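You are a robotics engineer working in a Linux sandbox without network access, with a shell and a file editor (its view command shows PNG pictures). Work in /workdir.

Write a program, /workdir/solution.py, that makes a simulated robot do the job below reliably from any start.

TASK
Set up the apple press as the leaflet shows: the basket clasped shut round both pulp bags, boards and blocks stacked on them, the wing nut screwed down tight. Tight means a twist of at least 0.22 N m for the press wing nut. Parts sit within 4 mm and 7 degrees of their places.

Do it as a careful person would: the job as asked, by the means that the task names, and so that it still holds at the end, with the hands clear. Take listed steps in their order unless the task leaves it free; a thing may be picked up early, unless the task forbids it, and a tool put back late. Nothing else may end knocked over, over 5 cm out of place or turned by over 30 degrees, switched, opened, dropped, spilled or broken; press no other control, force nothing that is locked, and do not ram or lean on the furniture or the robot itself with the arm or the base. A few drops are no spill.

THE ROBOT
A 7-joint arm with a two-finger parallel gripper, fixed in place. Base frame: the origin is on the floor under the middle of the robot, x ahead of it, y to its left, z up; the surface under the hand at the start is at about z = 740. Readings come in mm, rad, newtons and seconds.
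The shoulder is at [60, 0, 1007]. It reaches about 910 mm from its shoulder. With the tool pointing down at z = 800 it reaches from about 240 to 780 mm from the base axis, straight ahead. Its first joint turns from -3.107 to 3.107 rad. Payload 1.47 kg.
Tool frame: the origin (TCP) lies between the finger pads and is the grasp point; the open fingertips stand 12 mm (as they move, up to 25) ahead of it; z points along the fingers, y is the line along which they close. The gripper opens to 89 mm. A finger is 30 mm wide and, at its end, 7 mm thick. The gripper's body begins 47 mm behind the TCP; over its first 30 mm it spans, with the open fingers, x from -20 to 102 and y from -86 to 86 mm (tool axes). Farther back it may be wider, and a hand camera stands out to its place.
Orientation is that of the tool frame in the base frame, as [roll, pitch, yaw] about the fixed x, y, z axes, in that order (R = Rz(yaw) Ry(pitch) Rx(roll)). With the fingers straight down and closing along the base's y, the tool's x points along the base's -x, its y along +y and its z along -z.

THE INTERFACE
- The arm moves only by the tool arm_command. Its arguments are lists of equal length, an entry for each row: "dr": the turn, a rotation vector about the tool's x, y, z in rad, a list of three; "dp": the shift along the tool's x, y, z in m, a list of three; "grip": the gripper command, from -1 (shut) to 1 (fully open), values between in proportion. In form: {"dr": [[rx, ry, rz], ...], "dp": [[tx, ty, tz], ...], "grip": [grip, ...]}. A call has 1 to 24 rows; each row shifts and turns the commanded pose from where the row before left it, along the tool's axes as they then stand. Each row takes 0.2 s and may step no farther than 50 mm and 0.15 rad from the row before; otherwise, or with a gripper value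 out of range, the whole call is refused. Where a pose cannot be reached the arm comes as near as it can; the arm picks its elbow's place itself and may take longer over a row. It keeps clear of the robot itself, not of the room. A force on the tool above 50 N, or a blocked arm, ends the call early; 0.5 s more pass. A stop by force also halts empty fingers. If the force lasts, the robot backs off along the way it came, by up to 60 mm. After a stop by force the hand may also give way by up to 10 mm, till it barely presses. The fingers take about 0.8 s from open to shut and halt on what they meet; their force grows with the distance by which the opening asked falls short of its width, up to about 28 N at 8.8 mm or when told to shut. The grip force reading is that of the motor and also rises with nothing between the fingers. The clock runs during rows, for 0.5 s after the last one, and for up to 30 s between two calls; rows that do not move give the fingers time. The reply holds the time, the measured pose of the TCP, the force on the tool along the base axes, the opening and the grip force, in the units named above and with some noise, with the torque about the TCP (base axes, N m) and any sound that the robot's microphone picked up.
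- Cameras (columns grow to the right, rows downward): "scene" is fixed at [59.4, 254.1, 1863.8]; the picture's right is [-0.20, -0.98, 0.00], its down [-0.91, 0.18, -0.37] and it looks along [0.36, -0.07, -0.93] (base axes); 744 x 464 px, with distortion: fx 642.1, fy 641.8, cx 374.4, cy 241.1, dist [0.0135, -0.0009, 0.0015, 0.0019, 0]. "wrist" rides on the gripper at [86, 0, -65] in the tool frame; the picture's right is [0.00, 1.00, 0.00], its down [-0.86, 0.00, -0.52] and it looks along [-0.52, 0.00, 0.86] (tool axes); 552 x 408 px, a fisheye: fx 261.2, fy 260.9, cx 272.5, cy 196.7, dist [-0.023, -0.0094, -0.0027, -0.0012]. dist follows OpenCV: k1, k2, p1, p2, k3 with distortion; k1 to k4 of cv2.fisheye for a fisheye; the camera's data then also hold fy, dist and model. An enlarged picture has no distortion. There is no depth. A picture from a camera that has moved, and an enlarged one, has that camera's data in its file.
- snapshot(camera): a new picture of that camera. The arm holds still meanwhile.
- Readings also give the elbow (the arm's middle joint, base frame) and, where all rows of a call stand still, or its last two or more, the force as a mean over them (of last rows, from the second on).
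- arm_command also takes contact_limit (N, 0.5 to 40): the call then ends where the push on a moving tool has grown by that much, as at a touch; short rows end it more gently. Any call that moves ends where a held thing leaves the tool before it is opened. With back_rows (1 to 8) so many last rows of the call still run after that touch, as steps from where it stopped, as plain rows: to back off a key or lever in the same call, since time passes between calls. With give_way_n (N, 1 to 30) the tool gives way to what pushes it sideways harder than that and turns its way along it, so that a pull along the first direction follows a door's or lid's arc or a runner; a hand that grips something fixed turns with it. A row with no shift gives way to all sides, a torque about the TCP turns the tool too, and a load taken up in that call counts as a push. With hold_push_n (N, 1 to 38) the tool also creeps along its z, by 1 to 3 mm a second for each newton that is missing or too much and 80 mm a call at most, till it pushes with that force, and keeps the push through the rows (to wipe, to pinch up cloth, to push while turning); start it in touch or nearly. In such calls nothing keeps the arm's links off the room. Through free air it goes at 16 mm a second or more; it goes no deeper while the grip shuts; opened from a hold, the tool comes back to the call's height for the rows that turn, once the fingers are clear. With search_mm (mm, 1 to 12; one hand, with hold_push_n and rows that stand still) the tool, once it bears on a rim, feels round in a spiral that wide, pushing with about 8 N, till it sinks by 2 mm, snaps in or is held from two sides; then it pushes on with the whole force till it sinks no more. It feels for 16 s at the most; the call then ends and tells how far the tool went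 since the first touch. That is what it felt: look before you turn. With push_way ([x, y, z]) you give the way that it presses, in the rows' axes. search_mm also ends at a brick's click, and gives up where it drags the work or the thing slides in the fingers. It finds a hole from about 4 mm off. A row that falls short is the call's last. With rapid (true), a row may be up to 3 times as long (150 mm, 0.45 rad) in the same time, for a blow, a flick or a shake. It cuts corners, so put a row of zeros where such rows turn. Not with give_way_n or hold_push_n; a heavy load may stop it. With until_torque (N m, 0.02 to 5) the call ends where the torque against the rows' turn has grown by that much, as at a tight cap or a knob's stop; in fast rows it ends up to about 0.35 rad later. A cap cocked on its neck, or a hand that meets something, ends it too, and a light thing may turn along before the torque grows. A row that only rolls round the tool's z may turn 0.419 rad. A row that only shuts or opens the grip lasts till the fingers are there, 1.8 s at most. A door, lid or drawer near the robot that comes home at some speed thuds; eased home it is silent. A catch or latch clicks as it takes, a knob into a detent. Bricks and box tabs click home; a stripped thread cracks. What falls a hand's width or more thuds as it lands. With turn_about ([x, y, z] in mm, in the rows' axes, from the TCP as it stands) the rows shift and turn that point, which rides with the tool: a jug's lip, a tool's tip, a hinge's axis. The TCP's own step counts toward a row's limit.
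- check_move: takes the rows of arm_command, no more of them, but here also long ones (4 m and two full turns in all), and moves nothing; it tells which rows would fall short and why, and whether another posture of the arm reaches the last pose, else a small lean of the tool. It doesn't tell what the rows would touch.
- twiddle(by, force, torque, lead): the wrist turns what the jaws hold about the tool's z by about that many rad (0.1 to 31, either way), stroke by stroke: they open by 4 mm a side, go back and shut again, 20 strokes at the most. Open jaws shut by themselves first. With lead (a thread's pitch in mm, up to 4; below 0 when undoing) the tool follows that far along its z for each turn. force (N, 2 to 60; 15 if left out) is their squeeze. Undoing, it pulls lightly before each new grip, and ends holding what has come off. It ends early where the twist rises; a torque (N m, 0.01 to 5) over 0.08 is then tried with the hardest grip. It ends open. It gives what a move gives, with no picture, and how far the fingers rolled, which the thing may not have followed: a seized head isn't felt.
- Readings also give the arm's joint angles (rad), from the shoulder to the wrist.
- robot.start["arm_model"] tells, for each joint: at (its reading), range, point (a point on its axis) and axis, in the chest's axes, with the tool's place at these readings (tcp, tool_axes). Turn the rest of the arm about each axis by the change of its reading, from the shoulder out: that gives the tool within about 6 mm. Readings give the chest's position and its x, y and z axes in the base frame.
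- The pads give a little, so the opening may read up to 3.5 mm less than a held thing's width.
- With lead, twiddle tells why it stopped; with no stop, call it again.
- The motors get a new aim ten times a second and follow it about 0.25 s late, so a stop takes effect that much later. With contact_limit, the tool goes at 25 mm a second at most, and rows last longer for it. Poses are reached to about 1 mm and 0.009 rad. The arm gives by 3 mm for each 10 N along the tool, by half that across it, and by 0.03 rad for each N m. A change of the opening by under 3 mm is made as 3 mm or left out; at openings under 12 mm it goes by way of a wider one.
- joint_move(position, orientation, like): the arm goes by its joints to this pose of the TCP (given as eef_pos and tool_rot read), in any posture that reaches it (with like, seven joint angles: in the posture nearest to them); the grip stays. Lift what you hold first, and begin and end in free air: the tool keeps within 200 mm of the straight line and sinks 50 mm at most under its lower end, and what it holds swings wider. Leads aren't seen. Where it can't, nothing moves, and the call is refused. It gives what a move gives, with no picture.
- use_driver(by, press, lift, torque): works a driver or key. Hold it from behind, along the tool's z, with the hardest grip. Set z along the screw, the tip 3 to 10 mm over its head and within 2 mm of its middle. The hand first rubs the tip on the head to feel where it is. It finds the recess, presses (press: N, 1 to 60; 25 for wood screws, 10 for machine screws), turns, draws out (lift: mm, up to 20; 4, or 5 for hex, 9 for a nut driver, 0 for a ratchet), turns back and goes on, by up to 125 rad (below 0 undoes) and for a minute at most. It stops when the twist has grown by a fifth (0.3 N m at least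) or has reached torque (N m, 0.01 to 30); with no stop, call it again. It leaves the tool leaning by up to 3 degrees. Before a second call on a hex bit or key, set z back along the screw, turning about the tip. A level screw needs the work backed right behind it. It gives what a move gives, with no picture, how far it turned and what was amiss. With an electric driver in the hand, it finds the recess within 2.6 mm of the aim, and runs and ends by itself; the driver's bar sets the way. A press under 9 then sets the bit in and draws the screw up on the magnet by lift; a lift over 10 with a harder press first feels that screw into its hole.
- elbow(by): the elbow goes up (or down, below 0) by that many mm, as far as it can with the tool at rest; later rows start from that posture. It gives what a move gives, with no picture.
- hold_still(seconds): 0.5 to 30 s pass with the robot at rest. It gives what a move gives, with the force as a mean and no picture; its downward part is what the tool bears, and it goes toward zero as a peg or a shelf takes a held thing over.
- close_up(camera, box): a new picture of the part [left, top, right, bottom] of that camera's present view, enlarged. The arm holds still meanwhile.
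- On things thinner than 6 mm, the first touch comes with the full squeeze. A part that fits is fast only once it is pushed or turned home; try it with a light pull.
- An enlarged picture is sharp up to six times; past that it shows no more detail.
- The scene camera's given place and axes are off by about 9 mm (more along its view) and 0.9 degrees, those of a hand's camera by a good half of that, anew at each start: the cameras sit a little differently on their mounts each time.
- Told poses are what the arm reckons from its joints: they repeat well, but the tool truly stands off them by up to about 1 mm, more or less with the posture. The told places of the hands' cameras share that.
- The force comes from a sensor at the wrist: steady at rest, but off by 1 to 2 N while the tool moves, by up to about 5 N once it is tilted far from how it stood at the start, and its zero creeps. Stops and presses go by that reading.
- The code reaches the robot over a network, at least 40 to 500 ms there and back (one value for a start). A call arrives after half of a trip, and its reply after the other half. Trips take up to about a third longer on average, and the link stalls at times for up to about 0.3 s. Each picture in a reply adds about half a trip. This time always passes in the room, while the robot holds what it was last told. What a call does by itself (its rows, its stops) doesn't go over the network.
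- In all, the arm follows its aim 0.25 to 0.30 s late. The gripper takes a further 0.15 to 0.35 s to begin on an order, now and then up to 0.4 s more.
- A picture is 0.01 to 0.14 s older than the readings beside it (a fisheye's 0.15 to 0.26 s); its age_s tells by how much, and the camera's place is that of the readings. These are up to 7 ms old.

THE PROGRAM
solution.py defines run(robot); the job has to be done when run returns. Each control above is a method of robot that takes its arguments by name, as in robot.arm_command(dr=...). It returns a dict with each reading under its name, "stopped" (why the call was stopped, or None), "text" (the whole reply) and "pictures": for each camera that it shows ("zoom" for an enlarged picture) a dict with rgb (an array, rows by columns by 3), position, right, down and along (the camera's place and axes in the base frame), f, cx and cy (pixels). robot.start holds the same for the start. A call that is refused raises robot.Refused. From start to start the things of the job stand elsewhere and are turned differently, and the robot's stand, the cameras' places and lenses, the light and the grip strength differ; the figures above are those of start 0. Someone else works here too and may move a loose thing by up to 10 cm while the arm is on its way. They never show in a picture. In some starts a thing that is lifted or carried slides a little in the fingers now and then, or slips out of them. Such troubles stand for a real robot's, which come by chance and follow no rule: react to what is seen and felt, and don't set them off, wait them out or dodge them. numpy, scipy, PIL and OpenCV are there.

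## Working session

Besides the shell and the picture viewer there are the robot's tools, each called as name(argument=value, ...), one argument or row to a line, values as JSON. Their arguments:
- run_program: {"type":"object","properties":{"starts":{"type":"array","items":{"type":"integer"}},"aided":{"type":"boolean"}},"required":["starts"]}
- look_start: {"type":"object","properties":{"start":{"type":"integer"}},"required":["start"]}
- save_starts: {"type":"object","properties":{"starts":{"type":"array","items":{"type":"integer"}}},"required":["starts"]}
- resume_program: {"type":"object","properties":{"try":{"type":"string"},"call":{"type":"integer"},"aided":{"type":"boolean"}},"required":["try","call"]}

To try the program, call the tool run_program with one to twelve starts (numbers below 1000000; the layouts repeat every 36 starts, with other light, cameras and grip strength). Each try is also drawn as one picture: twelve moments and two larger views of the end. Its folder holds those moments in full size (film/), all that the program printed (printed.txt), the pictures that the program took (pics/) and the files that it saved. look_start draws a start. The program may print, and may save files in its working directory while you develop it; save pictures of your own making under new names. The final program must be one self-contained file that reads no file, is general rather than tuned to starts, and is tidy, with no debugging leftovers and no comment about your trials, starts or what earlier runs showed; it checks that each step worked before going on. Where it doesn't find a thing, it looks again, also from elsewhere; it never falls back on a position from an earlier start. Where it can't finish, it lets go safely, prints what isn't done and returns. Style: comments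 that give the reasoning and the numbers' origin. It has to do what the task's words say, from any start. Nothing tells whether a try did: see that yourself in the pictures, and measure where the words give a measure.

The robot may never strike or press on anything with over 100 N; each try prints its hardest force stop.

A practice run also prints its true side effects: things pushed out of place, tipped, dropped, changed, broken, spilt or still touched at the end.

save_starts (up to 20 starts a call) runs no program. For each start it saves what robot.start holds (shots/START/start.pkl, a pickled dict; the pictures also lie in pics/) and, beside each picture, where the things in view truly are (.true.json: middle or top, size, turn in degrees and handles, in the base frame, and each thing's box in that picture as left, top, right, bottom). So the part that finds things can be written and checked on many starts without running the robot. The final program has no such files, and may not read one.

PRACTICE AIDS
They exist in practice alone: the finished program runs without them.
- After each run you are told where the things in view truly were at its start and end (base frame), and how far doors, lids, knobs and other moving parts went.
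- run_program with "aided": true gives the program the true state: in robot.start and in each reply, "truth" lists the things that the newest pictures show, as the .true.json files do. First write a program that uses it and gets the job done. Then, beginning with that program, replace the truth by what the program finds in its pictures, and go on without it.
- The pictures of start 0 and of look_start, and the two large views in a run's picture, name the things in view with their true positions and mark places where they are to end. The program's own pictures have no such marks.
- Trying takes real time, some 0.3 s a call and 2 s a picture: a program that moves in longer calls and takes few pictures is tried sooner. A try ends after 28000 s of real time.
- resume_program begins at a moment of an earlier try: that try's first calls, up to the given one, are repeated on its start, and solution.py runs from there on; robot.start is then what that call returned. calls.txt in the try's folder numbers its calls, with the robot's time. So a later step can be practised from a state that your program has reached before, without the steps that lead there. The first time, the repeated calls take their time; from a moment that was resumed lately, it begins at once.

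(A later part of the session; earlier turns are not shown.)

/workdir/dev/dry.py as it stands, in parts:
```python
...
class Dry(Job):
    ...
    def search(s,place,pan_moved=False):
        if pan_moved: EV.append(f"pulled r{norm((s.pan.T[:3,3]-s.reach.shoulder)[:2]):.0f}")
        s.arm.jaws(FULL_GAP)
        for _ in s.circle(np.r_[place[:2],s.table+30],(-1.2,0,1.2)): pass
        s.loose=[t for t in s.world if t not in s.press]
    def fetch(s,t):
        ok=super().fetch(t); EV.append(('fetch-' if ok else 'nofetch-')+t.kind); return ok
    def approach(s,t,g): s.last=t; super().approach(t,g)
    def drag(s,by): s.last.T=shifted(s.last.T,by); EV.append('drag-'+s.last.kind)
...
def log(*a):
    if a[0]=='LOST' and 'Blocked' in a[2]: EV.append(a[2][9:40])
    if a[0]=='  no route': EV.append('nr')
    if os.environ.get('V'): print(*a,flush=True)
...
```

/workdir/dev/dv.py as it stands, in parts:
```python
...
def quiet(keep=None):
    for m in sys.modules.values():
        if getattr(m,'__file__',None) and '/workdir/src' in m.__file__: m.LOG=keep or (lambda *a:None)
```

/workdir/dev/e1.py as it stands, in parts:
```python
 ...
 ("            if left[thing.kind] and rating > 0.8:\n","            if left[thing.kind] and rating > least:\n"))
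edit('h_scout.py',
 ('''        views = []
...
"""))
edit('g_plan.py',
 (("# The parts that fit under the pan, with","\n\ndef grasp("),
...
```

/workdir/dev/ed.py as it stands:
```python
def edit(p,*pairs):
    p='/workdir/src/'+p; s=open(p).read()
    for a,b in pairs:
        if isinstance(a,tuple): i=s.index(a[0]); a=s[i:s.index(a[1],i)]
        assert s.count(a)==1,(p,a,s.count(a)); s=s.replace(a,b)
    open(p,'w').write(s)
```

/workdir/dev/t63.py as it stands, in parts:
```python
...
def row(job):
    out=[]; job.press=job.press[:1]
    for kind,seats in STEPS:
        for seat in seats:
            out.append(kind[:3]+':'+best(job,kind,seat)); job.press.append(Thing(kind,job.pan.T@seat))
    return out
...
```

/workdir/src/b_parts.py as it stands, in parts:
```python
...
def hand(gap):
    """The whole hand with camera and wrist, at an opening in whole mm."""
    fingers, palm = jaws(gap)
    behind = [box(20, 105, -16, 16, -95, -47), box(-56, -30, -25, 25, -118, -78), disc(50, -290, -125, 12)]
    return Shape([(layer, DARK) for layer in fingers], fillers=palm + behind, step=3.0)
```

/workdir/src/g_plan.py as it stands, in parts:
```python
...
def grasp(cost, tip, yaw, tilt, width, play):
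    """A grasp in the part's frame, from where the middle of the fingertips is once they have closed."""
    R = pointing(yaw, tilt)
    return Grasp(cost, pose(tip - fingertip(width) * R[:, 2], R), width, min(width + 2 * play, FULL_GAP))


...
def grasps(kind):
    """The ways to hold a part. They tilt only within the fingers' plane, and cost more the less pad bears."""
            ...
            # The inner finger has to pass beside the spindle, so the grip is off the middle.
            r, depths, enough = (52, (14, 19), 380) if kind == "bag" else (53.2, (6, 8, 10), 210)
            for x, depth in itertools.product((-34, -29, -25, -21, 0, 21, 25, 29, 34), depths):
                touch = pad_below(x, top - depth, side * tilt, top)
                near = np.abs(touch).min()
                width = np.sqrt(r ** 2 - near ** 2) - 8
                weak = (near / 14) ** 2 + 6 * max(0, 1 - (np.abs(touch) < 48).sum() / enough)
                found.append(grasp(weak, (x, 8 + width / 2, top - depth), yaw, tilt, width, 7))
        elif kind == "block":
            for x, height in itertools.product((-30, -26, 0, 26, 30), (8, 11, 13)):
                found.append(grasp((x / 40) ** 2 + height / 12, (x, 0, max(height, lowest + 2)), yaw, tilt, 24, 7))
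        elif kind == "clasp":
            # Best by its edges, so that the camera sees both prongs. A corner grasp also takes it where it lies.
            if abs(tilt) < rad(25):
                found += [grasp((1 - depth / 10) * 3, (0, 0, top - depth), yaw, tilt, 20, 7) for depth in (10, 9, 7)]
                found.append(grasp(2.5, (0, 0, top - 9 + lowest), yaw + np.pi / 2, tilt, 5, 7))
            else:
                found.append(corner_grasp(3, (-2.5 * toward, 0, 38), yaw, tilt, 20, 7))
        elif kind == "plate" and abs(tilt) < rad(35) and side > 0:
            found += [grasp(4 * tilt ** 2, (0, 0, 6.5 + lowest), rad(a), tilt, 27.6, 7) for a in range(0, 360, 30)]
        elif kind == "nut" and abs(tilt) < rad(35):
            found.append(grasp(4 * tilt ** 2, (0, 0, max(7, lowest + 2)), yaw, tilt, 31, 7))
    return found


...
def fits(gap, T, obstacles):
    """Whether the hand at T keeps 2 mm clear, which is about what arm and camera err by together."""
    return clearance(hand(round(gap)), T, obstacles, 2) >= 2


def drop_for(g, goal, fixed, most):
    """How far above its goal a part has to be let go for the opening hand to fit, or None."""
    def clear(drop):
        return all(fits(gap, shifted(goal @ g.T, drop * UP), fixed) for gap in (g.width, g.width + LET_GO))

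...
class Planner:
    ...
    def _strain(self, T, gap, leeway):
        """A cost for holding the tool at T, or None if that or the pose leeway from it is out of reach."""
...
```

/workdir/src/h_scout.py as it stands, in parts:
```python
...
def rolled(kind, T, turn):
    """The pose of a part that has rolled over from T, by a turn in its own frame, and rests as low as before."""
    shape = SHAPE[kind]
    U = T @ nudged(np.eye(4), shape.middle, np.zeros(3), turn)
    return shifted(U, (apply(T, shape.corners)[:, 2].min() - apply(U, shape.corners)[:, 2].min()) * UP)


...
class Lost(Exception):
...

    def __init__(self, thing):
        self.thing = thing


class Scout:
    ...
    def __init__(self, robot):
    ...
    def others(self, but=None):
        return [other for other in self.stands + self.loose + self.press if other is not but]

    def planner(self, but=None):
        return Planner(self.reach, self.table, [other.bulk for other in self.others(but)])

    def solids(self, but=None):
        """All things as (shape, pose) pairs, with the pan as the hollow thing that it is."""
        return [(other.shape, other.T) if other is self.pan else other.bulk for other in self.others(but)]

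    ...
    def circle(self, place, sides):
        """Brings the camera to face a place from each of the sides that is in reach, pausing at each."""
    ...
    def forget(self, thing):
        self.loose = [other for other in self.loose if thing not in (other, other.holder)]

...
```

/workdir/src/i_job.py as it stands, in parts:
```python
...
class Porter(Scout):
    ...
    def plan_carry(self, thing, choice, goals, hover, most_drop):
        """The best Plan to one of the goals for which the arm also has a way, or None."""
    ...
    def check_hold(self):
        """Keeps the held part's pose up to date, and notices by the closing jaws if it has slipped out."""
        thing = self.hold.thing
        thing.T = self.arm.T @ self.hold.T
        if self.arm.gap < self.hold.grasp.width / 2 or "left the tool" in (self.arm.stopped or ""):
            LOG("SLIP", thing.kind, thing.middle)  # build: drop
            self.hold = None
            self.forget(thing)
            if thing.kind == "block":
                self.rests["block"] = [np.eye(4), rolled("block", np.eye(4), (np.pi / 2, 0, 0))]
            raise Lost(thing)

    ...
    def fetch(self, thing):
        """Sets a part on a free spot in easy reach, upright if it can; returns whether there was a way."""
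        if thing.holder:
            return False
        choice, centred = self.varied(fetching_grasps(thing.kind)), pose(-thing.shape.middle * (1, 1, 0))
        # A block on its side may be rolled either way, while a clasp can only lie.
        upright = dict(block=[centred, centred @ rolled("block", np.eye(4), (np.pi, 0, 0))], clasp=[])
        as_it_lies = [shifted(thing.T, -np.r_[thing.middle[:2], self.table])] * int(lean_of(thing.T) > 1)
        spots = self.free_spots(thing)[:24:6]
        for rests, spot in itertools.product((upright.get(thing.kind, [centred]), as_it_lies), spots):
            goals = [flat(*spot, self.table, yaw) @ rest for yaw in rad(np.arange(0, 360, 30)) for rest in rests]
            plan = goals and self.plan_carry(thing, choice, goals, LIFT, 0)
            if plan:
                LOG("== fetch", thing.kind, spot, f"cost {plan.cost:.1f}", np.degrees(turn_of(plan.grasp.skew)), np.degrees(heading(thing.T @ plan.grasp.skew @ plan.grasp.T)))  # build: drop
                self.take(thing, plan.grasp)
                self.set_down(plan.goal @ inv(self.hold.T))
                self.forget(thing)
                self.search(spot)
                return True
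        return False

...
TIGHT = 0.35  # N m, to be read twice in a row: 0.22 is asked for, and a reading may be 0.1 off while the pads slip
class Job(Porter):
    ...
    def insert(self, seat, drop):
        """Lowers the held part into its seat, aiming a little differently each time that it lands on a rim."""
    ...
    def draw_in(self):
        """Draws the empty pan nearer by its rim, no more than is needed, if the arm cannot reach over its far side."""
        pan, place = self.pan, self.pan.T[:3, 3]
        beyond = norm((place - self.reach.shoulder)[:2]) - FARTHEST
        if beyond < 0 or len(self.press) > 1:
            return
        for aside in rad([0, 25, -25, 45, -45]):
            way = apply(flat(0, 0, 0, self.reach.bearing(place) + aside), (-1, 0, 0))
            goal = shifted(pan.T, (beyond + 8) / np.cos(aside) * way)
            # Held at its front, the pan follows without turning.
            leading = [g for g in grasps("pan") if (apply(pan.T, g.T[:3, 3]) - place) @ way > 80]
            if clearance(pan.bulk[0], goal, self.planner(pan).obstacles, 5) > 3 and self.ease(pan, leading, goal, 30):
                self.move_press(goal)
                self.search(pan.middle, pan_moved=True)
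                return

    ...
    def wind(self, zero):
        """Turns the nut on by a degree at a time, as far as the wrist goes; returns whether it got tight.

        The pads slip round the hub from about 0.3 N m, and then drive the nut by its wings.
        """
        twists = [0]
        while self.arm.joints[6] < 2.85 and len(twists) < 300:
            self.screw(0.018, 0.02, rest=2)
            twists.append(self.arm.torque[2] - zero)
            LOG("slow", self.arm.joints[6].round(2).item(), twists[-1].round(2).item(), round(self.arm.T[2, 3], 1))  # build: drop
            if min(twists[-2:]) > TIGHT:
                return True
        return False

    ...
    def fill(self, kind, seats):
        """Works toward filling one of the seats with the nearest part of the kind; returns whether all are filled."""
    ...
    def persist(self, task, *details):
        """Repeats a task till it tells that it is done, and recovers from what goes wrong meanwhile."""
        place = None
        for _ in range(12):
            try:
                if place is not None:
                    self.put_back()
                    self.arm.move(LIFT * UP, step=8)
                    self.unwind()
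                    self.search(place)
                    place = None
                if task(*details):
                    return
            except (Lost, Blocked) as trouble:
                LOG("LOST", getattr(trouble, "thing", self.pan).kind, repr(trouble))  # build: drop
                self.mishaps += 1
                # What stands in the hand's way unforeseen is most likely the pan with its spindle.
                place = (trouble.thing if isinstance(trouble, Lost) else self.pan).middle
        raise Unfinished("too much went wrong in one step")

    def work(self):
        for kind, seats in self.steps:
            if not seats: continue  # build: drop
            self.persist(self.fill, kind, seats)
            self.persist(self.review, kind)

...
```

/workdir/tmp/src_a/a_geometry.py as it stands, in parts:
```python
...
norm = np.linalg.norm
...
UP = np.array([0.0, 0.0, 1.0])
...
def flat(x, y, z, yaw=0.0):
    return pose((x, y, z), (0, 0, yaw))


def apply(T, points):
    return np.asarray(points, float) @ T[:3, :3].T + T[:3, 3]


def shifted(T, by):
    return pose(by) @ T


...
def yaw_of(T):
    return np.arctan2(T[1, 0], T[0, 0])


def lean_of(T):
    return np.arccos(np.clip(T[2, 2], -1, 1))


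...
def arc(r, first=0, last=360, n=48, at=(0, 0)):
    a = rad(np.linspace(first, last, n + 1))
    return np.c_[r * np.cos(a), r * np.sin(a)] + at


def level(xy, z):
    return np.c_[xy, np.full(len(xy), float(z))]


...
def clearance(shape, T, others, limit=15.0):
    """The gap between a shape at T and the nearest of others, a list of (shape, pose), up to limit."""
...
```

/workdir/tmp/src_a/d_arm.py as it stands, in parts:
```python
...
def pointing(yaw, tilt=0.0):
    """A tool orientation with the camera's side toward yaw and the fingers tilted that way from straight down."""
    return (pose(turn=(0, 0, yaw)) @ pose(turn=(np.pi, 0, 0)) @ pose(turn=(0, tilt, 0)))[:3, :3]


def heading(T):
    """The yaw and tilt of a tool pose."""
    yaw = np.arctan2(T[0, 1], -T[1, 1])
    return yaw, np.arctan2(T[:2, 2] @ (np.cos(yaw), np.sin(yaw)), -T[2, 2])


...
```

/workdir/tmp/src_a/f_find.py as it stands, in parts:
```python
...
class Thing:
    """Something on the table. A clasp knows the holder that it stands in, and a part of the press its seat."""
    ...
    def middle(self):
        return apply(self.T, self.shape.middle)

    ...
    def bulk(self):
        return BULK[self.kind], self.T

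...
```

```bash
cd /workdir; cat tmp/dry_f1.txt; pgrep -af dry.py; for r in 055_start1 055_start109; do OMP_NUM_THREADS=1 python dev/ev.py $r; grep -n "nudge pan" -A12 runs/$r/log.txt | cut -c1-170; done
```

```text
f 1 1 ok 167s pan[363. 602.] r674 pulled r620 fetch-bag
f 1 6 ok 123s pan[543. 469.] r673 pulled r620 drag-block
f 1 27 ok 225s pan[506. 465.] r645 pulled r620 fetch-bag drag-nut
f 1 5 FAIL no way to take a clasp was found 22s pan[462. 479.] r625 nofetch-clasp
f 1 11 ok 276s pan[442. 485.] r617 nr fetch-bag nr nr
f 1 15 ok 158s pan[381. 513.] r605 fetch-block
f 1 20 ok 158s pan[420. 528.] r639 pulled r620 fetch-bag
f 1 21 FAIL no way to take a block was found 232s pan[551. 364.] r611 fetch-bag block:4.6/30 nofetch-block
f 1 22 ok 172s pan[427. 495.] r616 fetch-bag
f 1 26 FAIL no way to take a block was found 255s pan[472. 455.] r614 nr nr nr nr nr fetch-bag nofetch-block
f 1 29 ok 167s pan[666. 165.] r628 pulled r620
f 1 33 ok 168s pan[450. 444.] r590 fetch-bag fetch-bag
055_start1 PAN PAN PAN nudge-pan |basket hh (0,-1,-1,0d s0.6) |basket hh (1,0,0,0d s0.7) |clasp H(2,-2,-3d s0.61) h (1,0,0,0d s0.6) |clasp H(2,-0,-3d s0.65) h (0,0,0,0d s0.5) 
FETCH bag |bag sight c0.44 s0.54 hh (3,-2,-1,-2d s0.5) nudge-bag (0,0,0,-3d s0.5) |bag hh (3,-2,0,0d s0.6) nudge-bag (1,4,1,0d s0.6) nudge-bag (1,2,0,1d s0.6) (0,1,0,0d s0.6) (0,1,0,0d s0.6) (1,0,-1,2d s0.6) (0,1,0,4d s0.6) nudge-clasp (1,0,-1,0d s0.6) |board hh (1,0,0,0d s0.6) |board hh (0,0,0,0d s0.7) (1,0,0,2d s0.5) (0,1,0,0d s0.6) 
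|block hh (0,0,0,0d s0.8) |block hh (-1,0,0,-1d s0.8) |block h H(5,8,-10d s0.57) h (0,0,0,0d s0.6) |block sight c0.48 s0.7 hh (0,0,-1,0d s0.7) 
|plate hh (0,0,-1,0d s0.7) |nut hh sssssssssss 0.07 0.11 0.1 0.11 0.13 0.14 0.13 0.17 0.21 0.21 0.21 0.22 0.21 0.26 0.28 0.33 0.3 0.32 0.34 0.41 0.37 (0,0,0,3d s0.7)
48:  nudge pan [ -7.3 -11.6   0. ] [-22.4  -0. ] 3
49-    147.4 [ 396.1  538.3 1038.8] F [ 0.3 -0.1  0.3] T [2. 2. 0.] gap 15.1 q3,7 [0.7 0.2]  
50-    152.2 [361.8 454.6 840.8] F [0.3 0.1 0.3] T [0. 4. 0.] gap 15.1 q3,7 [0.5 1.6]  
51-    154.7 [361.8 455.  810.2] F [ 0.3 -0.3  0.3] T [3. 3. 1.] gap 15.1 q3,7 [0.5 1.6]  
52-    156.6 [362.3 455.9 810.8] F [1.1 1.4 0.3] T [ 24. -12. -10.] gap 5.2 q3,7 [0.5 1.6]  
53-    159.4 [357.5 447.7 811.3] F [ 6.2 10.4  0.1] T [ 36. -25. -13.] gap 4.9 q3,7 [0.5 1.6]  
54-    161.6 [357.4 447.7 811.3] F [0.5 0.1 0.2] T [1. 7. 0.] gap 10.7 q3,7 [0.5 1.6]  
55-    163.3 [355.4 444.2 840.3] F [ 0.3 -0.1  0.2] T [2. 4. 1.] gap 10.7 q3,7 [0.5 1.6]  
56-    165.9 [355.4 444.2 840.1] F [ 0.3 -0.1  0.2] T [2. 5. 0.] gap 88.7 q3,7 [0.5 1.6]  
57-    170.7 [ 451.2  513.3 1031.6] F [ 1.1  0.5 -0. ] T [-6. 12. -1.] gap 88.7 q3,7 [0.5 1.3]  
58-    175.5 [ 423.4  579.7 1031.7] F [ 0.7  0.1 -0.2] T [-1.  9.  2.] gap 88.7 q3,7 [0.7 0.2]  
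59-    180.0 [ 352.   576.9 1032.1] F [-0.1 -0.6  0.4] T [ 8. -3. -1.] gap 88.7 q3,7 [ 1.  -0.9]  
60-  found pan [389.9 530.5 865.9] -1 lean 0 [74.6 36.4] 1.0
055_start109 PAN PAN PAN nudge-pan |basket hh RIM7 h (1,0,-1,0d s0.7) |basket hh (-1,0,0,0d s0.7) |clasp H(2,-1,-3d s0.67) h (0,1,0,1d s0.6) |clasp H(1,-1,-2d s0.67) h (1,1,0,0d s0.6) 
FETCH bag |bag hh (4,0,0,-2d s0.7) nudge-bag (4,0,0,-2d s0.7) nudge-bag (4,0,0,-2d s0.7) nudge-bag (4,0,0,-2d s0.7) nudge-bag (4,0,0,-2d s0.7) |bag h (-3,0,0,-1d s0.6) nudge-bag (2,-3,0,-2d s0.6) nudge-bag (2,-1,1,-1d s0.6) nudge-bag (2,-1,1,-2d s0.7) nudge-bag (2,0,0,0d s0.6) (2,1,0,0d s0.6) (0,-1,0,0d s0.6) (0,0,0,1d s0.6) (2,-1,-1,1d s0.4) |board hh (-1,0,0,0d s0.7) |board hh RIM4 h (1,0,0,0d s0.7) (0,0,0,1d s0.6) (2,0,-1,0d s0.5) 
|block hh (-1,1,0,0d s0.7) |block hh (0,1,0,0d s0.9) |block hh (1,-1,0,0d s0.7) |block hh (0,0,0,0d s0.8) 
|plate hh (0,0,-1,0d s0.8) |nut hh sssssssssss 0.1 0.08 0.08 0.08 0.09 0.1 0.1 0.11 0.11 0.11 0.12 0.13 0.13 0.13 0.14 0.14 0.14 0.16 0.15 0.2 0.24 0.21 0.19 0.2 0.22 0.22 0.2 0.23 0.14 0.18 0.27 0.23 0.34 0.29 0.35 0.25 0.36 0.31 0.29 0.31 0.27 0.26 0.21 0.25 0.21 0.24 0.2 0.22 0.2 0.17 0.19 0.17 0.16 0.13 0.09 0.04 0.13 0.08 0.07 0.1 0.03 0.03 0.03 0.03 -0.04 0.13 0.22 0.43 0.32 0.39 0.5 (0,0,-1,4d s0.4)
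49:  nudge pan [ -7.9 -12.7   0. ] [-22.6   0. ] 3
50-    152.9 [ 397.7  538.8 1038.9] F [-0.6  0.1  0. ] T [-1. -8.  0.] gap 14.9 q3,7 [0.7 0.2]  
51-    158.0 [362.9 455.1 841.2] F [-0.5  0.3  0. ] T [-4. -8. -1.] gap 14.9 q3,7 [0.5 1.6]  
52-    160.6 [363.3 454.9 811.2] F [-0.6  0.2 -0.1] T [-3. -9.  0.] gap 14.9 q3,7 [0.5 1.6]  
53-    162.4 [363.6 455.6 811.6] F [ 0.   1.4 -0.1] T [ 17. -19.   5.] gap 5.1 q3,7 [0.5 1.6]  
54-    165.3 [358.2 447.1 812.1] F [ 5.4 11.3 -0.1] T [ 32. -29. -10.] gap 4.9 q3,7 [0.5 1.6]  
55-    167.3 [358.1 446.9 812.4] F [-0.5  0.5 -0.1] T [-4. -8.  1.] gap 10.8 q3,7 [0.5 1.6]  
56-    169.2 [355.3 443.  840.8] F [-0.5  0.1 -0.2] T [-2. -8.  0.] gap 10.8 q3,7 [0.5 1.6]  
57-    171.4 [355.3 443.1 840.6] F [-0.4  0.2 -0.2] T [-2. -5.  0.] gap 88.8 q3,7 [0.5 1.6]  
58-    176.3 [ 450.8  513.3 1031.6] F [-0.2  0.2  0. ] T [-1. -6. -1.] gap 88.8 q3,7 [0.5 1.3]  
59-    180.9 [ 423.5  578.  1031.9] F [-0.6  0.4 -0.3] T [-4. -8. -1.] gap 88.8 q3,7 [0.7 0.2]  
60-    185.8 [ 353.3  575.4 1031.9] F [-0.5  0.3 -0.2] T [-6. -5.  0.] gap 88.8 q3,7 [ 1.  -0.9]  
61-  found pan [391.4 529.4 866.3] 0 lean 0 [71.7 39.6] 0.99
```

```bash
cd /workdir/dev; cat > t64.py <<'E'
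from t63 import *
for a in sys.argv[1:]:
    m,seed,lay=a.split(','); job=Dry(int(lay),m,int(seed)); P=job.pan.T
    gaps=[(t.kind,round(clearance(BULK['pan'],P,[(t.shape,t.T)],200))) for t in job.stands+job.loose]
    print(a,P[:2,3],round(np.degrees(yaw_of(P))),[g for g in gaps if g[1]<70],[(apply(inv(t.T),P[:3,3]).round(),round(np.degrees(yaw_of(inv(t.T)@P)))) for t in job.stands])
    job.loose=[]; print('   ',*row(job),flush=True)
E
OMP_NUM_THREADS=1 python t64.py f,1,5 f,1,21 & OMP_NUM_THREADS=1 python t64.py f,1,26 f,1,11; wait
```

```text
f,1,5 [462.3 478.6] 45 [('stand', 25), ('stand', 21), ('plate', 41), ('basket', 52)] [(array([221., 257.,   0.]), -90), (array([287., -76.,   0.]), 91)]
    bas:0.1 bas:0.1 cla:NO cla:0.0 bag:3.0 bag:3.0 boa:0.9 boa:0.9 blo:1.1 blo:1.3 blo:1.1 blo:1.3 pla:0.0 nut:0.0
f,1,26 [472.  455.4] -52 [('stand', 17), ('stand', 36), ('block', 30), ('block', 17)] [(array([197., 266.,   0.]), 173), (array([ 304., -105.,    0.]), -7)]
    bas:0.4 bas:0.1 cla:0.0 cla:0.0 bag:3.0' bag:3.0 boa:0.9 boa:0.9 blo:1.1 blo:1.3 blo:1.1 blo:1.3 pla:0.0 nut:0.0
f,1,21 [550.8 363.6] -45 [('stand', 16), ('stand', 34), ('block', 17), ('block', 17), ('block', 43), ('basket', 69)] [(array([177., 275.,   0.]), 180), (array([ 295., -104.,    0.]), 0)]
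    bas:0.4 bas:0.1 cla:0.0 cla:0.0 bag:3.0 bag:3.0 boa:0.9 boa:0.9 blo:1.1 blo:1.3 blo:1.1 blo:1.3 pla:0.0 nut:0.0
f,1,11 [441.8 485.1] -46 [('stand', 22), ('stand', 15), ('plate', 68)] [(array([239., 267.,   0.]), 179), (array([255., -83.,   0.]), 0)]
    bas:0.4 bas:0.1 cla:0.0 cla:0.0 bag:3.0 bag:3.0 boa:0.9 boa:0.9 blo:1.1 blo:1.3 blo:1.1 blo:1.3 pla:0.0 nut:0.0
```

```bash
cd /workdir/dev; sed -i 's/(beyond + 8) \/ np.cos(aside)/(beyond + 12) \/ np.cos(aside)/' ../src/i_job.py; (OMP_NUM_THREADS=1 timeout 2000 python dry.py ts 2 0 2 4 6 8 10 12 14 16 18 20 22 > ../tmp/dry_ts_a.txt 2>&1 &); (OMP_NUM_THREADS=1 timeout 2000 python dry.py ts 2 1 3 5 7 9 11 13 15 17 19 21 23 > ../tmp/dry_ts_b.txt 2>&1 &); cd ..; python - <<'E'
import re,glob,collections
n=0; C=collections.Counter(); per=collections.Counter()
for f in sorted(glob.glob('/workdir/runs/0[3-5]*/log.txt')):
    t=open(f).read()
    if not t.startswith('   ') or 'fingers' not in t: continue
    n+=1; s=re.findall(r'SLIP (\w+)',t); C.update(s); per[len(s)]+=1
print(n,C,per)
E
grep -h "SLIP" runs/0[3-5]*/log.txt | awk '{print $2, $NF}' | tr -d ']' | sort | awk '{a[$1]=a[$1]" "int($2-740)} END{for(k in a) print k,a[k]}'
```

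```text
59 Counter({'block': 12, 'board': 8, 'bag': 5, 'nut': 3, 'clasp': 2, 'basket': 1, 'plate': 1}) Counter({0: 41, 1: 8, 2: 6, 3: 4})
bag  -740 67 68 68 80
basket  117
nut  35 36 36 36 83 126
clasp  -740 58
board  28 30 31 32 35 36 36 154
block  33 33 37 38 39 39 39 39 40 84 127 171
plate  37
```

View /workdir/runs/052_start24/film.png

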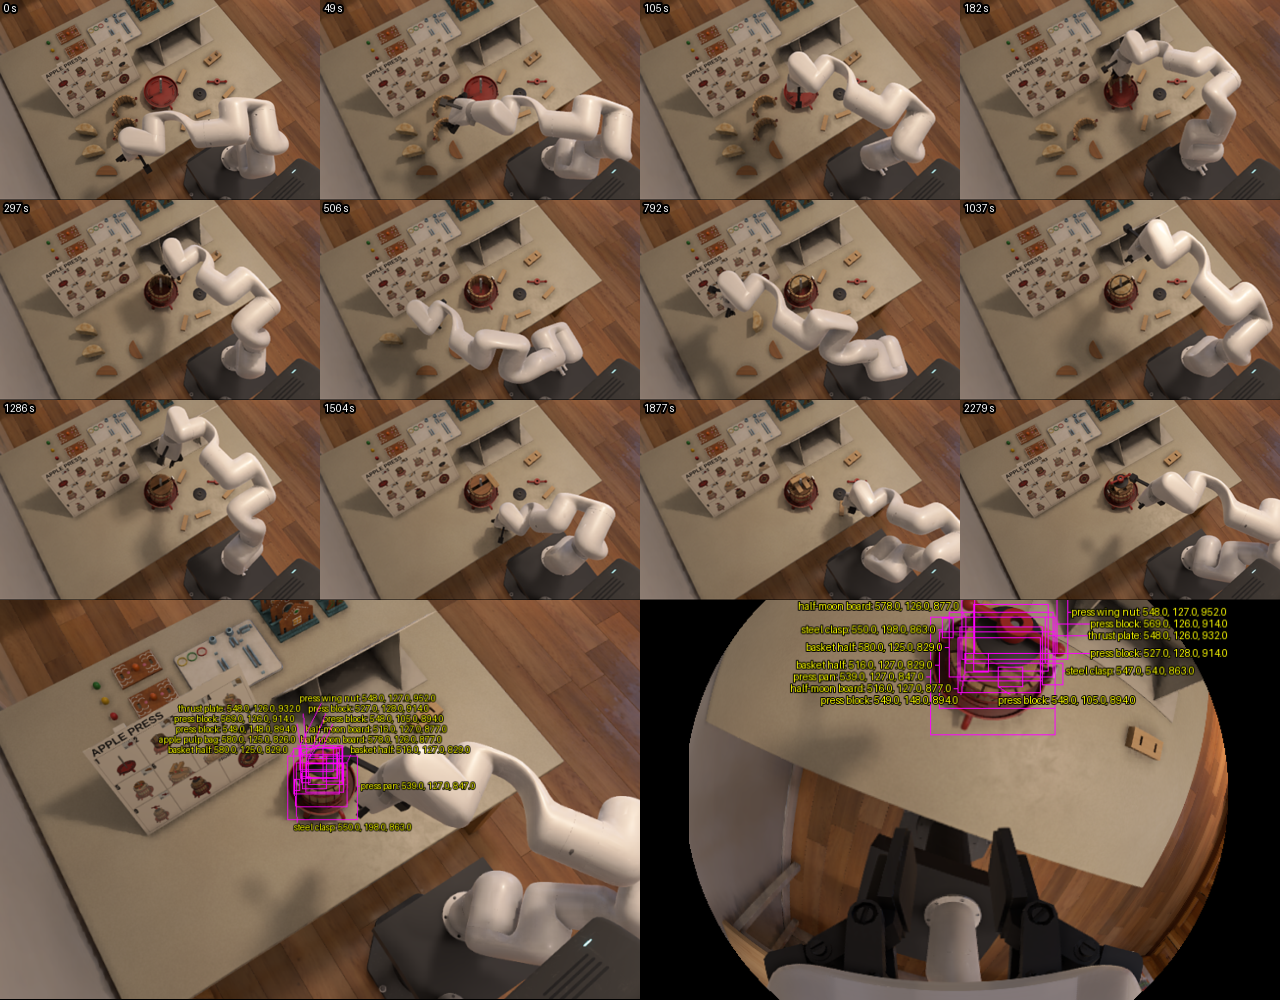

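```bash
cd /workdir; cat > /tmp/e3.py <<'E'
import sys; sys.path.insert(0,'/workdir/dev')
from ed import edit
edit('h_scout.py',('''    def __init__(self, thing):
        self.thing = thing
''','''    def __init__(self, thing):
        super().__init__(f"the {thing.kind} was not where it was thought to be")
        self.thing = thing
'''))
edit('i_job.py',
('''            self.hold = None
            self.forget(thing)
            if thing.kind == "block":''','''            print(f"The {thing.kind} slipped out of the fingers.")
            self.hold = None
            self.forget(thing)
            if thing.kind == "block":'''),
('''                self.mishaps += 1
''','''                print(f"Trying again, since {trouble}.")
                self.mishaps += 1
'''),
('''            if min(twists[-2:]) > TIGHT:
''','''            if min(twists[-2:]) > TIGHT:
                print(f"The nut is tight, at {min(twists[-2:]):.2f} N m.")
'''))
E
python /tmp/e3.py; sleep 560; cat tmp/dry_ts_*.txt
```

```text
ts 2 0 ok 189s slip-clasp drag-clasp clasp:5.0/-30
ts 2 2 ok 152s
ts 2 4 ok 119s
ts 2 1 ok 200s pulled r616 slip-basket fetch-bag
ts 2 3 ok 173s slip-board drag-plate
ts 2 5 ok 137s slip-bag fetch-bag
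```

```bash
cd /workdir; sleep 570; cat tmp/dry_ts_*.txt
```

```text
ts 2 0 ok 189s slip-clasp drag-clasp clasp:5.0/-30
ts 2 2 ok 152s
ts 2 4 ok 119s
ts 2 6 FAIL too much went wrong in one step 365s nr slip-block fetch-block nr nr nr nr nr nr nr fetch-block nr fetch-block nr fetch-block nr fetch-block nr fetch-block nr fetch-block nr fetch-block nr fetch-block nr fetch-block
ts 2 8 ok 118s fetch-bag
ts 2 10 ok 108s
ts 2 1 ok 200s pulled r616 slip-basket fetch-bag
ts 2 3 ok 173s slip-board drag-plate
ts 2 5 ok 137s slip-bag fetch-bag
ts 2 7 ok 162s
ts 2 9 FAIL no way to take a clasp was found 44s slip-basket slip-clasp drag-clasp nofetch-clasp
ts 2 11 ok 179s fetch-bag fetch-board
ts 2 13 ok 113s
```

```bash
cd /workdir/dev; pkill -f "dry.py ts"; cat ../tmp/dry_ts_*.txt | tail -2; cat > t65.py <<'E'
"""t65.py MODE SEED LAY : dry run that saves the job before each fill"""
from dry import *
import dry
def hook(tag,job):
    print('fill',[(t.kind,t.middle.round(),round(np.degrees(yaw_of(t.T))),round(np.degrees(lean_of(t.T)))) for t in job.loose if t.kind==next(k for k,s in job.steps if s)],flush=True)
    sh=[(t,t.shape) for t in set(job.others()+job.world)]
    for t,_ in sh: t.shape=None
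    hook.n+=1; pickle.dump(job,open(f'/workdir/tmp/dry_{sys.argv[3]}_{hook.n}.pkl','wb')); print('saved',hook.n)
    for t,x in sh: t.shape=x
    if hook.n>int(sys.argv[4]): sys.exit()
hook.n=0
def load(lay,n):
    job=pickle.load(open(f'/workdir/tmp/dry_{lay}_{n}.pkl','rb'))
    for t in job.others()+job.world: t.shape=SHAPE[t.kind]
    return job
if __name__=='__main__':
    quiet(print); i_job.HOOK=hook; job=Dry(int(sys.argv[3]),sys.argv[1],int(sys.argv[2])); print(job.pan.T[:3,3])
    try: job.work()
    except Unfinished as e: print(e)
E
OMP_NUM_THREADS=1 python t65.py ts 2 9 30 > ../tmp/o9.txt 2>&1 & OMP_NUM_THREADS=1 python t65.py ts 2 6 16 > ../tmp/o6.txt 2>&1; wait; tail -12 ../tmp/o9.txt | cut -c1-220; echo; tail -32 ../tmp/o6.txt | cut -c1-220
```

```text
ts 2 11 ok 179s fetch-bag fetch-board
ts 2 13 ok 113s
== clasp cost 0.0 drop 0 [-110.9    8. ] [91.6  8. ] [-3.5  0.  64.8]
LOST clasp Lost('the clasp was not where it was thought to be')
Trying again, since the clasp was not where it was thought to be.
fill [('clasp', array([533.,   2., 741.]), 107, 90), ('clasp', array([ 476., -308.,  768.]), -111, 0)]
saved 5
== clasp cost 0.0 drop 0 [-110.9    8. ] [91.6  8. ] [-3.5  0.  64.8]
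fill [('clasp', array([533.,   2., 741.]), 107, 90)]
saved 6
== fetch drag clasp [ 60.6 -35.    0. ] 35 cost 4.2 [30. 48.] [-28.3   7.6  35.2]
fill [('clasp', array([594., -33., 741.]), 107, 90)]
saved 7
no way to take a clasp was found

== block cost 1.3 drop 2 [-4.6 -0. ] [42.8  0. ] [-26.   0.  33.]
fill [('block', array([491., 145., 750.]), -80, 0), ('block', array([799.,  91., 750.]), -33, 0)]
saved 11
== block cost 1.1 drop 0 [-80.4  -0. ] [-47.2   0. ] [-26.   0.  33.]
LOST block Lost('the block was not where it was thought to be')
Trying again, since the block was not where it was thought to be.
fill [('block', array([532., 236., 752.]), -58, 90), ('block', array([799.,  91., 750.]), -33, 0)]
saved 12
== fetch block [625. 250.] cost 1.0 [0. 0. 0.] [-32.6  22. ]
fill [('block', array([532., 236., 752.]), -58, 90), ('block', array([625., 250., 750.]), 60, 0)]
saved 13
== block cost 1.1 drop 0 [60. -0.] [-47.2   0. ] [-26.   0.  33.]
fill [('block', array([532., 236., 752.]), -58, 90)]
saved 14
  no route [32.1 55. ] [150. -35.]
  no route [ 32.1 -35. ] [30. 55.]
  no route [32.1 55. ] [ 90. -35.]
  no route [ 32.1 -35. ] [30. 55.]
  no route [32.1 55. ] [ 90. -35.]
  no route [ 32.1 -35. ] [30. 55.]
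  no route [32.1 55. ] [120. -35.]
== fetch block [450. 250.] cost 6.5 [0. 0. 0.] [ 32.1 -35. ]
fill [('block', array([450., 250., 750.]), -60, 180)]
saved 15
  no route [30. 35.] [90. 35.]
== fetch block [450. 250.] cost 5.2 [0. 0. 0.] [30. 45.]
fill [('block', array([450., 250., 750.]), -60, 180)]
saved 16
  no route [30. 35.] [90. 35.]
== fetch block [450. 250.] cost 5.2 [0. 0. 0.] [30. 45.]
fill [('block', array([450., 250., 750.]), -60, 180)]
saved 17
```

```bash
cd /workdir/dev; grep -n "def clearance" -A16 ../src/a_geometry.py; grep -n "def distance" -A16 ../src/a_geometry.py; cat > /tmp/e4.py <<'E'
import sys; sys.path.insert(0,'/workdir/dev')
from ed import edit
edit('g_plan.py',('''    if kind == "block":
        # By its ends''','''    if kind == "clasp":
        # From straight above where it lies, with the fingertips just off the table.
        for yaw, tilt in itertools.product((0, np.pi), (np.pi / 2, -np.pi / 2)):
            found.append(grasp(4, (0, 0, 38) + 1.5 * pointing(yaw, tilt)[:, 2], yaw, tilt, 20, 7))
    if kind == "block":
        # By its ends'''))
E
python /tmp/e4.py; python - <<'E'
s=open('dry.py').read()
s=s.replace("        s.loose=[t for t in s.world if t not in s.press]\n","        s.loose=[t for t in s.world if t not in s.press]\n        for t in s.loose:\n            if t.kind=='block' and lean_of(t.T)>3: t.T=rolled('block',t.T,(np.pi,0,0))\n")
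open('dry.py','w').write(s)
E
cat > t66.py <<'E'
from t65 import *
quiet(print); i_job.HOOK=lambda *a:None
job=load(9,7); job.persist(job.fill,*job.steps[1]); print('done')
E
cat > t67.py <<'E'
from dry import *
def gain(job):
    pan=job.pan; ob=job.planner(pan).obstacles
    def trouble(T): return 30*max(0,norm((T[:3,3]-job.reach.shoulder)[:2])-628)+sum(45-clearance(pan.bulk[0],shifted(T,-30*UP),[o],45) for o in ob)
    now=trouble(pan.T); c=min((trouble(shifted(pan.T,by))+.3*norm(by),tuple(by[:2].round().tolist())) for by in level(np.concatenate([arc(r,n=12)[1:] for r in (15,30,45)]),0))
    return f'{now:.0f}>{now-c[0]:.0f}'
t=time.time()
print('unmoved',*[f'{l}:{gain(Dry(l,"n",0))}' for l in range(34)],time.time()-t)
print('f',*[f'{l}:{gain(Dry(l,"f",1))}' for l in (1,6,27,5,11,15,20,21,22,26,29,33)])
print('p',*[f'{l}:{gain(Dry(l,"p",3))}' for l in range(34)])
E
OMP_NUM_THREADS=1 python t66.py | cut -c1-150 & OMP_NUM_THREADS=1 python t67.py; wait
```

```text
193:def clearance(shape, T, others, limit=15.0):
194-    """The gap between a shape at T and the nearest of others, a list of (shape, pose), up to limit."""
195-    for other, U in others:
196-        relative = inv(U) @ T
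197-        if norm(apply(relative, shape.middle) - other.middle) < shape.radius + other.radius + limit:
198-            limit = other.distance(apply(relative, shape.probes), limit)
199-            limit = shape.distance(apply(inv(relative), other.probes), limit)
200-    return limit
201-
202-
203-np.set_printoptions(suppress=True, linewidth=220, precision=1)  # build: drop
204-KNOWN = {'stopped','time','eef_pos','tool_rot','ft_force','ft_torque','finger_gap','grip_force','joint angles','elbow','chest position','chest axes','text','pictures','truth','mean force',"joints allow a turn about the tool's z of", 'arm_model'}  # build: drop
205-def LOG(*a): print(*a, file=open("log.txt", "a"))  # build: drop
206-STATE = dict(n=-1, truth=None)  # build: drop
207-def KEEP(p, gap): import pickle; pickle.dump({**p, 'gap': gap, 'truth': STATE['truth']}, open("pics.pks", "ab")); STATE['n'] += 1; return STATE['n']  # build: drop
208-def TRUE(job, thing, view): import probe; probe.compare(job, thing, view)  # build: drop
209-def HOOK(name, *a): import probe; getattr(probe, "on_" + name, lambda *a: 0)(*a)  # build: drop
178:    def distance(self, points, limit):
179-        """The least distance of the points from the solids, up to limit; below 0 inside."""
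180-        reach = max(limit, 0)
181-        for axis in (2, 0, 1):
182-            points = points[(points[:, axis] > self.low[:, axis].min() - reach)
183-                            & (points[:, axis] < self.high[:, axis].max() + reach)]
184-        if len(points):
185-            close = ((points.max(0) > self.low - reach) & (points.min(0) < self.high + reach)).all(1)
186-            for k in np.flatnonzero(close):
187-                near = points[((points > self.low[k] - reach) & (points < self.high[k] + reach)).all(1)]
188-                if len(near):
189-                    limit = min(limit, (near @ self.faces[k][:, :3].T + self.faces[k][:, 3]).max(1).min())
190-        return limit
191-
192-
193-def clearance(shape, T, others, limit=15.0):
194-    """The gap between a shape at T and the nearest of others, a list of (shape, pose), up to limit."""
unmoved 0:1>-3 1:296>262 2:48>11 3:31>1 4:6>1 5:38>25 6:83>9 7:52>8 8:24>-11 9:12>6 10:46>20 11:56>1 12:55>6 13:39>9 14:89>20 15:31>17 16:48>23 17:56>9 18:18>10 19:51>17 20:40>10 21:63>22 22:26>15 23:54>12 24:79>41 25:37>2 26:33>16 27:44>13 28:20>11 29:39>9 30:43>4 31:60>11 32:6>1 33:1>-4 7.008472681045532
f 1:1454>1341 6:1462>1329 27:613>536 5:86>11 11:90>28 15:76>36 20:451>382 21:163>31 22:74>20 26:139>28 29:101>44 33:60>40
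p 0:67>17 1:82>45 2:107>8 3:79>24 4:166>68 5:107>9 6:1612>1327 7:106>22 8:144>60 9:68>51 10:82>13 11:77>14 12:75>14 13:73>16 14:69>5 15:107>37 16:24>-1 17:112>25 18:95>52 19:43>11 20:105>16 21:126>42 22:80>24 23:103>21 24:37>2 25:90>39 26:331>249 27:95>58 28:54>29 29:560>486 30:90>40 31:103>28 32:86>58 33:50>33
== fetch clasp [575. -25.] cost 4.0 [0. 0. 0.] [-73.2   0. ]
== fetch clasp [575. -25.] cost 4.6 [0. 0. 0.] [-73.2  -0. ]
== fetch clasp [575. -25.] cost 4.6 [0. 0. 0.] [-73.2  -0. ]
== fetch clasp [575. -25.] cost 4.6 [0. 0. 0.] [-73.2  -0. ]
== fetch clasp [575. -25.] cost 4.6 [0. 0. 0.] [-73.2  -0. ]
== fetch clasp [575. -25.] cost 4.6 [0. 0. 0.] [-73.2  -0. ]
== fetch clasp [575. -25.] cost 4.6 [0. 0. 0.] [-73.2  -0. ]
== fetch clasp [575. -25.] cost 4.6 [0. 0. 0.] [-73.2  -0. ]
== fetch clasp [575. -25.] cost 4.6 [0. 0. 0.] [-73.2  -0. ]
== fetch clasp [575. -25.] cost 4.6 [0. 0. 0.] [-73.2  -0. ]
== fetch clasp [575. -25.] cost 4.6 [0. 0. 0.] [-73.2  -0. ]
== fetch clasp [575. -25.] cost 4.6 [0. 0. 0.] [-73.2  -0. ]Traceback (most recent call last):
  File "/workdir/dev/t66.py", line 3, in <module>
    job=load(9,7); job.persist(job.fill,*job.steps[1]); print('done')
                   ~~~~~~~~~~~^^^^^^^^^^^^^^^^^^^^^^^^
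  File "/workdir/src/i_job.py", line 638, in persist
    raise Unfinished("too much went wrong in one step")
h_scout.Unfinished: too much went wrong in one step
```

```bash
cd /workdir/dev; cat > /tmp/e5.py <<'E'
import sys; sys.path.insert(0,'/workdir/dev')
from ed import edit
edit('i_job.py',('''            plan = goals and self.plan_carry(thing, choice, goals, LIFT, 0)
''','''            if thing.kind == "clasp":
                # It will be taken aslant from its head's side, and there is most room toward the robot.
                goals = [T for T in goals if T[:2, 2] @ spot < -0.8 * norm(spot)]
            plan = goals and self.plan_carry(thing, choice, goals, LIFT, 0)
'''))
E
python /tmp/e5.py; OMP_NUM_THREADS=1 python t66.py | cut -c1-150; (OMP_NUM_THREADS=1 timeout 2000 python dry.py p 3 2 4 5 7 8 15 17 > ../tmp/dry_p_a.txt 2>&1 &); (OMP_NUM_THREADS=1 timeout 2000 python dry.py p 3 20 21 23 31 6 26 29 > ../tmp/dry_p_b.txt 2>&1 &); sleep 520; cat ../tmp/dry_p_*.txt
```

```text
== fetch clasp [575. -25.] cost 4.0 [0. 0. 0.] [-73.2   0. ]
== fetch clasp [575. -25.] cost 6.3 [0. 0. 0.] [-13.2  -0. ]
== fetch clasp [575. -25.] cost 6.3 [0. 0. 0.] [-13.2  -0. ]
== fetch clasp [575. -25.] cost 6.3 [0. 0. 0.] [-13.2  -0. ]
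== fetch clasp [575. -25.] cost 6.3 [0. 0. 0.] [-13.2  -0. ]
== fetch clasp [575. -25.] cost 6.3 [0. 0. 0.] [-13.2  -0. ]
== fetch clasp [575. -25.] cost 6.3 [0. 0. 0.] [-13.2  -0. ]
== fetch clasp [575. -25.] cost 6.3 [0. 0. 0.] [-13.2  -0. ]
== fetch clasp [575. -25.] cost 6.3 [0. 0. 0.] [-13.2  -0. ]
== fetch clasp [575. -25.] cost 6.3 [0. 0. 0.] [-13.2  -0. ]
== fetch clasp [575. -25.] cost 6.3 [0. 0. 0.] [-13.2  -0. ]
== fetch clasp [575. -25.] cost 6.3 [0. 0. 0.] [-13.2  -0. ]
p 3 2 FAIL no way to take a block was found 255s pan[609. -72.] r554 nr nr nr nofetch-block
p 3 4 ok 239s pan[479. -60.] r423 drag-block drag-block
p 3 20 FAIL no way to take a block was found 240s pan[470. 403.] r574 fetch-bag nofetch-block
p 3 21 FAIL no way to take a block was found 239s pan[495. 320.] r540 fetch-bag nofetch-blockTraceback (most recent call last):
  File "/workdir/dev/t66.py", line 3, in <module>
    job=load(9,7); job.persist(job.fill,*job.steps[1]); print('done')
                   ~~~~~~~~~~~^^^^^^^^^^^^^^^^^^^^^^^^
  File "/workdir/src/i_job.py", line 641, in persist
    raise Unfinished("too much went wrong in one step")
h_scout.Unfinished: too much went wrong in one step
```

```bash
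cd /workdir; sleep 575; cat tmp/dry_p_*.txt
```

```text
p 3 2 FAIL no way to take a block was found 255s pan[609. -72.] r554 nr nr nr nofetch-block
p 3 4 ok 239s pan[479. -60.] r423 drag-block drag-block
p 3 5 ok 252s pan[441. 340.] r511 fetch-bag drag-block drag-plate
p 3 7 ok 189s pan[ 537. -132.] r495 drag-block
p 3 20 FAIL no way to take a block was found 240s pan[470. 403.] r574 fetch-bag nofetch-block
p 3 21 FAIL no way to take a block was found 239s pan[495. 320.] r540 fetch-bag nofetch-block
p 3 23 FAIL no way to take a block was found 292s pan[577. -70.] r522 nofetch-block fetch-block nofetch-block
p 3 31 ok 200s pan[499.  38.] r441 drag-plate fetch-nut
```

```bash
cd /workdir/dev; pkill -f "dry.py p"; cat ../tmp/dry_p_*.txt | grep -v "^p 3 \(2\|4\|5\|7\|20\|21\|23\|31\) "; cat > t68.py <<'E'
"""state at the block step, without planning the steps before; draws a map"""
from dry import *
def at_blocks(lay,mode,seed,upto=4):
    job=Dry(lay,mode,seed); job.loose=[t for t in job.loose if t.kind in('block','plate','nut','holder')]; job.world=list(job.loose)
    for kind,seats in job.steps[:upto]:
        job.press+=[Thing(kind,job.pan.T@s) for s in seats]; seats.clear()
    for t in job.press[1:]: t.seat=inv(job.pan.T)@t.T
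    return job
def picture(job,size=400,span=700):
    im=np.full((size,size,3),255,np.uint8); c=job.pan.T[:2,3]
    px=lambda p:(size/2-(p[...,[1,0]]-c[::-1])*size/span).astype(int)
    for t in job.others():
        pts=apply(t.T,t.bulk[0].skin); col=dict(stand=(170,170,170),pan=(0,0,200),block=(0,140,220)).get(t.kind,(90,90,90))
        for (u,v),z in zip(px(pts),pts[:,2]): cv2.circle(im,(int(u),int(v)),1,col if t.kind!='stand' or z<800 else (225,225,225),-1)
    cv2.line(im,tuple(px(c).tolist()),tuple(px(job.reach.shoulder[:2]).tolist()),(0,200,0),1); return im
CASES=[(2,'p',3),(20,'p',3),(21,'p',3),(23,'p',3),(21,'f',1),(26,'f',1)]
if __name__=='__main__':
    ims=[picture(at_blocks(*c)) for c in CASES]
    cv2.imwrite('/workdir/tmp/a.png',np.vstack([np.hstack(ims[:3]),np.hstack(ims[3:])]))
E
OMP_NUM_THREADS=1 python t68.py; cat > t69.py <<'E'
from t65 import *
quiet(print); i_job.HOOK=lambda *a:None
job=load(9,7); job.fill(*job.steps[1]); th=[t for t in job.loose if t.kind=='clasp'][0]; print(th.T, job.pan.T[:3,3], job.steps[1][1][0][:3,3], np.degrees(yaw_of(job.pan.T)))
pl=job.planner(th); fixed=job.solids(th)
for g in grasps('clasp'):
    take=th.T@g.T; s=pl._strain(take,g.width,LIFT*UP)
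    if s is None: continue
    room=min(clearance(hand(round(gap)), shifted(take, up * UP), pl.obstacles, 12) for gap, up in ((g.width, 0), (g.opening, 0), (g.opening, 20), (g.opening, 45)))
    out=[]
    for yaw in(0,np.pi):
        goal=job.pan.T@job.steps[1][1][0]@flat(0,0,0,yaw); out.append((np.degrees(heading(goal@g.T)).round(),pl._strain(goal@g.T,g.width,35*UP),drop_for(g,goal,fixed,0),fits(g.width,shifted(goal@g.T,35*UP),fixed)))
    print(np.degrees(heading(take)).round(),round(s,1),round(room,1),out)
E
OMP_NUM_THREADS=1 python t69.py | cut -c1-200
```

```text
== fetch clasp [575. -25.] cost 4.0 [0. 0. 0.] [-73.2   0. ]
[[ -0.   -0.2  -1.  598.9]
 [  0.   -1.    0.2 -30.6]
 [ -1.    0.    0.  741.3]
 [  0.    0.    0.    1. ]] [541.  126.3 739.5] [-72.   0.  98.] -88.35455514210263
[-13.  52.] 0.8 -9.8 [(array([-88., -38.]), np.float64(1.3196026625160227), None, np.False_), (array([ 92., -38.]), np.float64(1.3196026625160227), 0.0, True)]
[-13.  45.] 0.6 -9.0 [(array([-88., -45.]), np.float64(1.8505508252042557), None, np.False_), (array([ 92., -45.]), np.float64(1.8505508252042557), 0.0, True)]
[-13.  38.] 0.4 -6.5 [(array([-88., -52.]), np.float64(2.471056509309781), None, np.False_), (array([ 92., -52.]), np.float64(2.471056509309781), None, True)]
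[-13.  30.] 0.3 -3.0 [(array([-88., -60.]), np.float64(3.2898681336964524), None, np.False_), (array([ 92., -60.]), np.float64(3.2898681336964524), None, True)]
```

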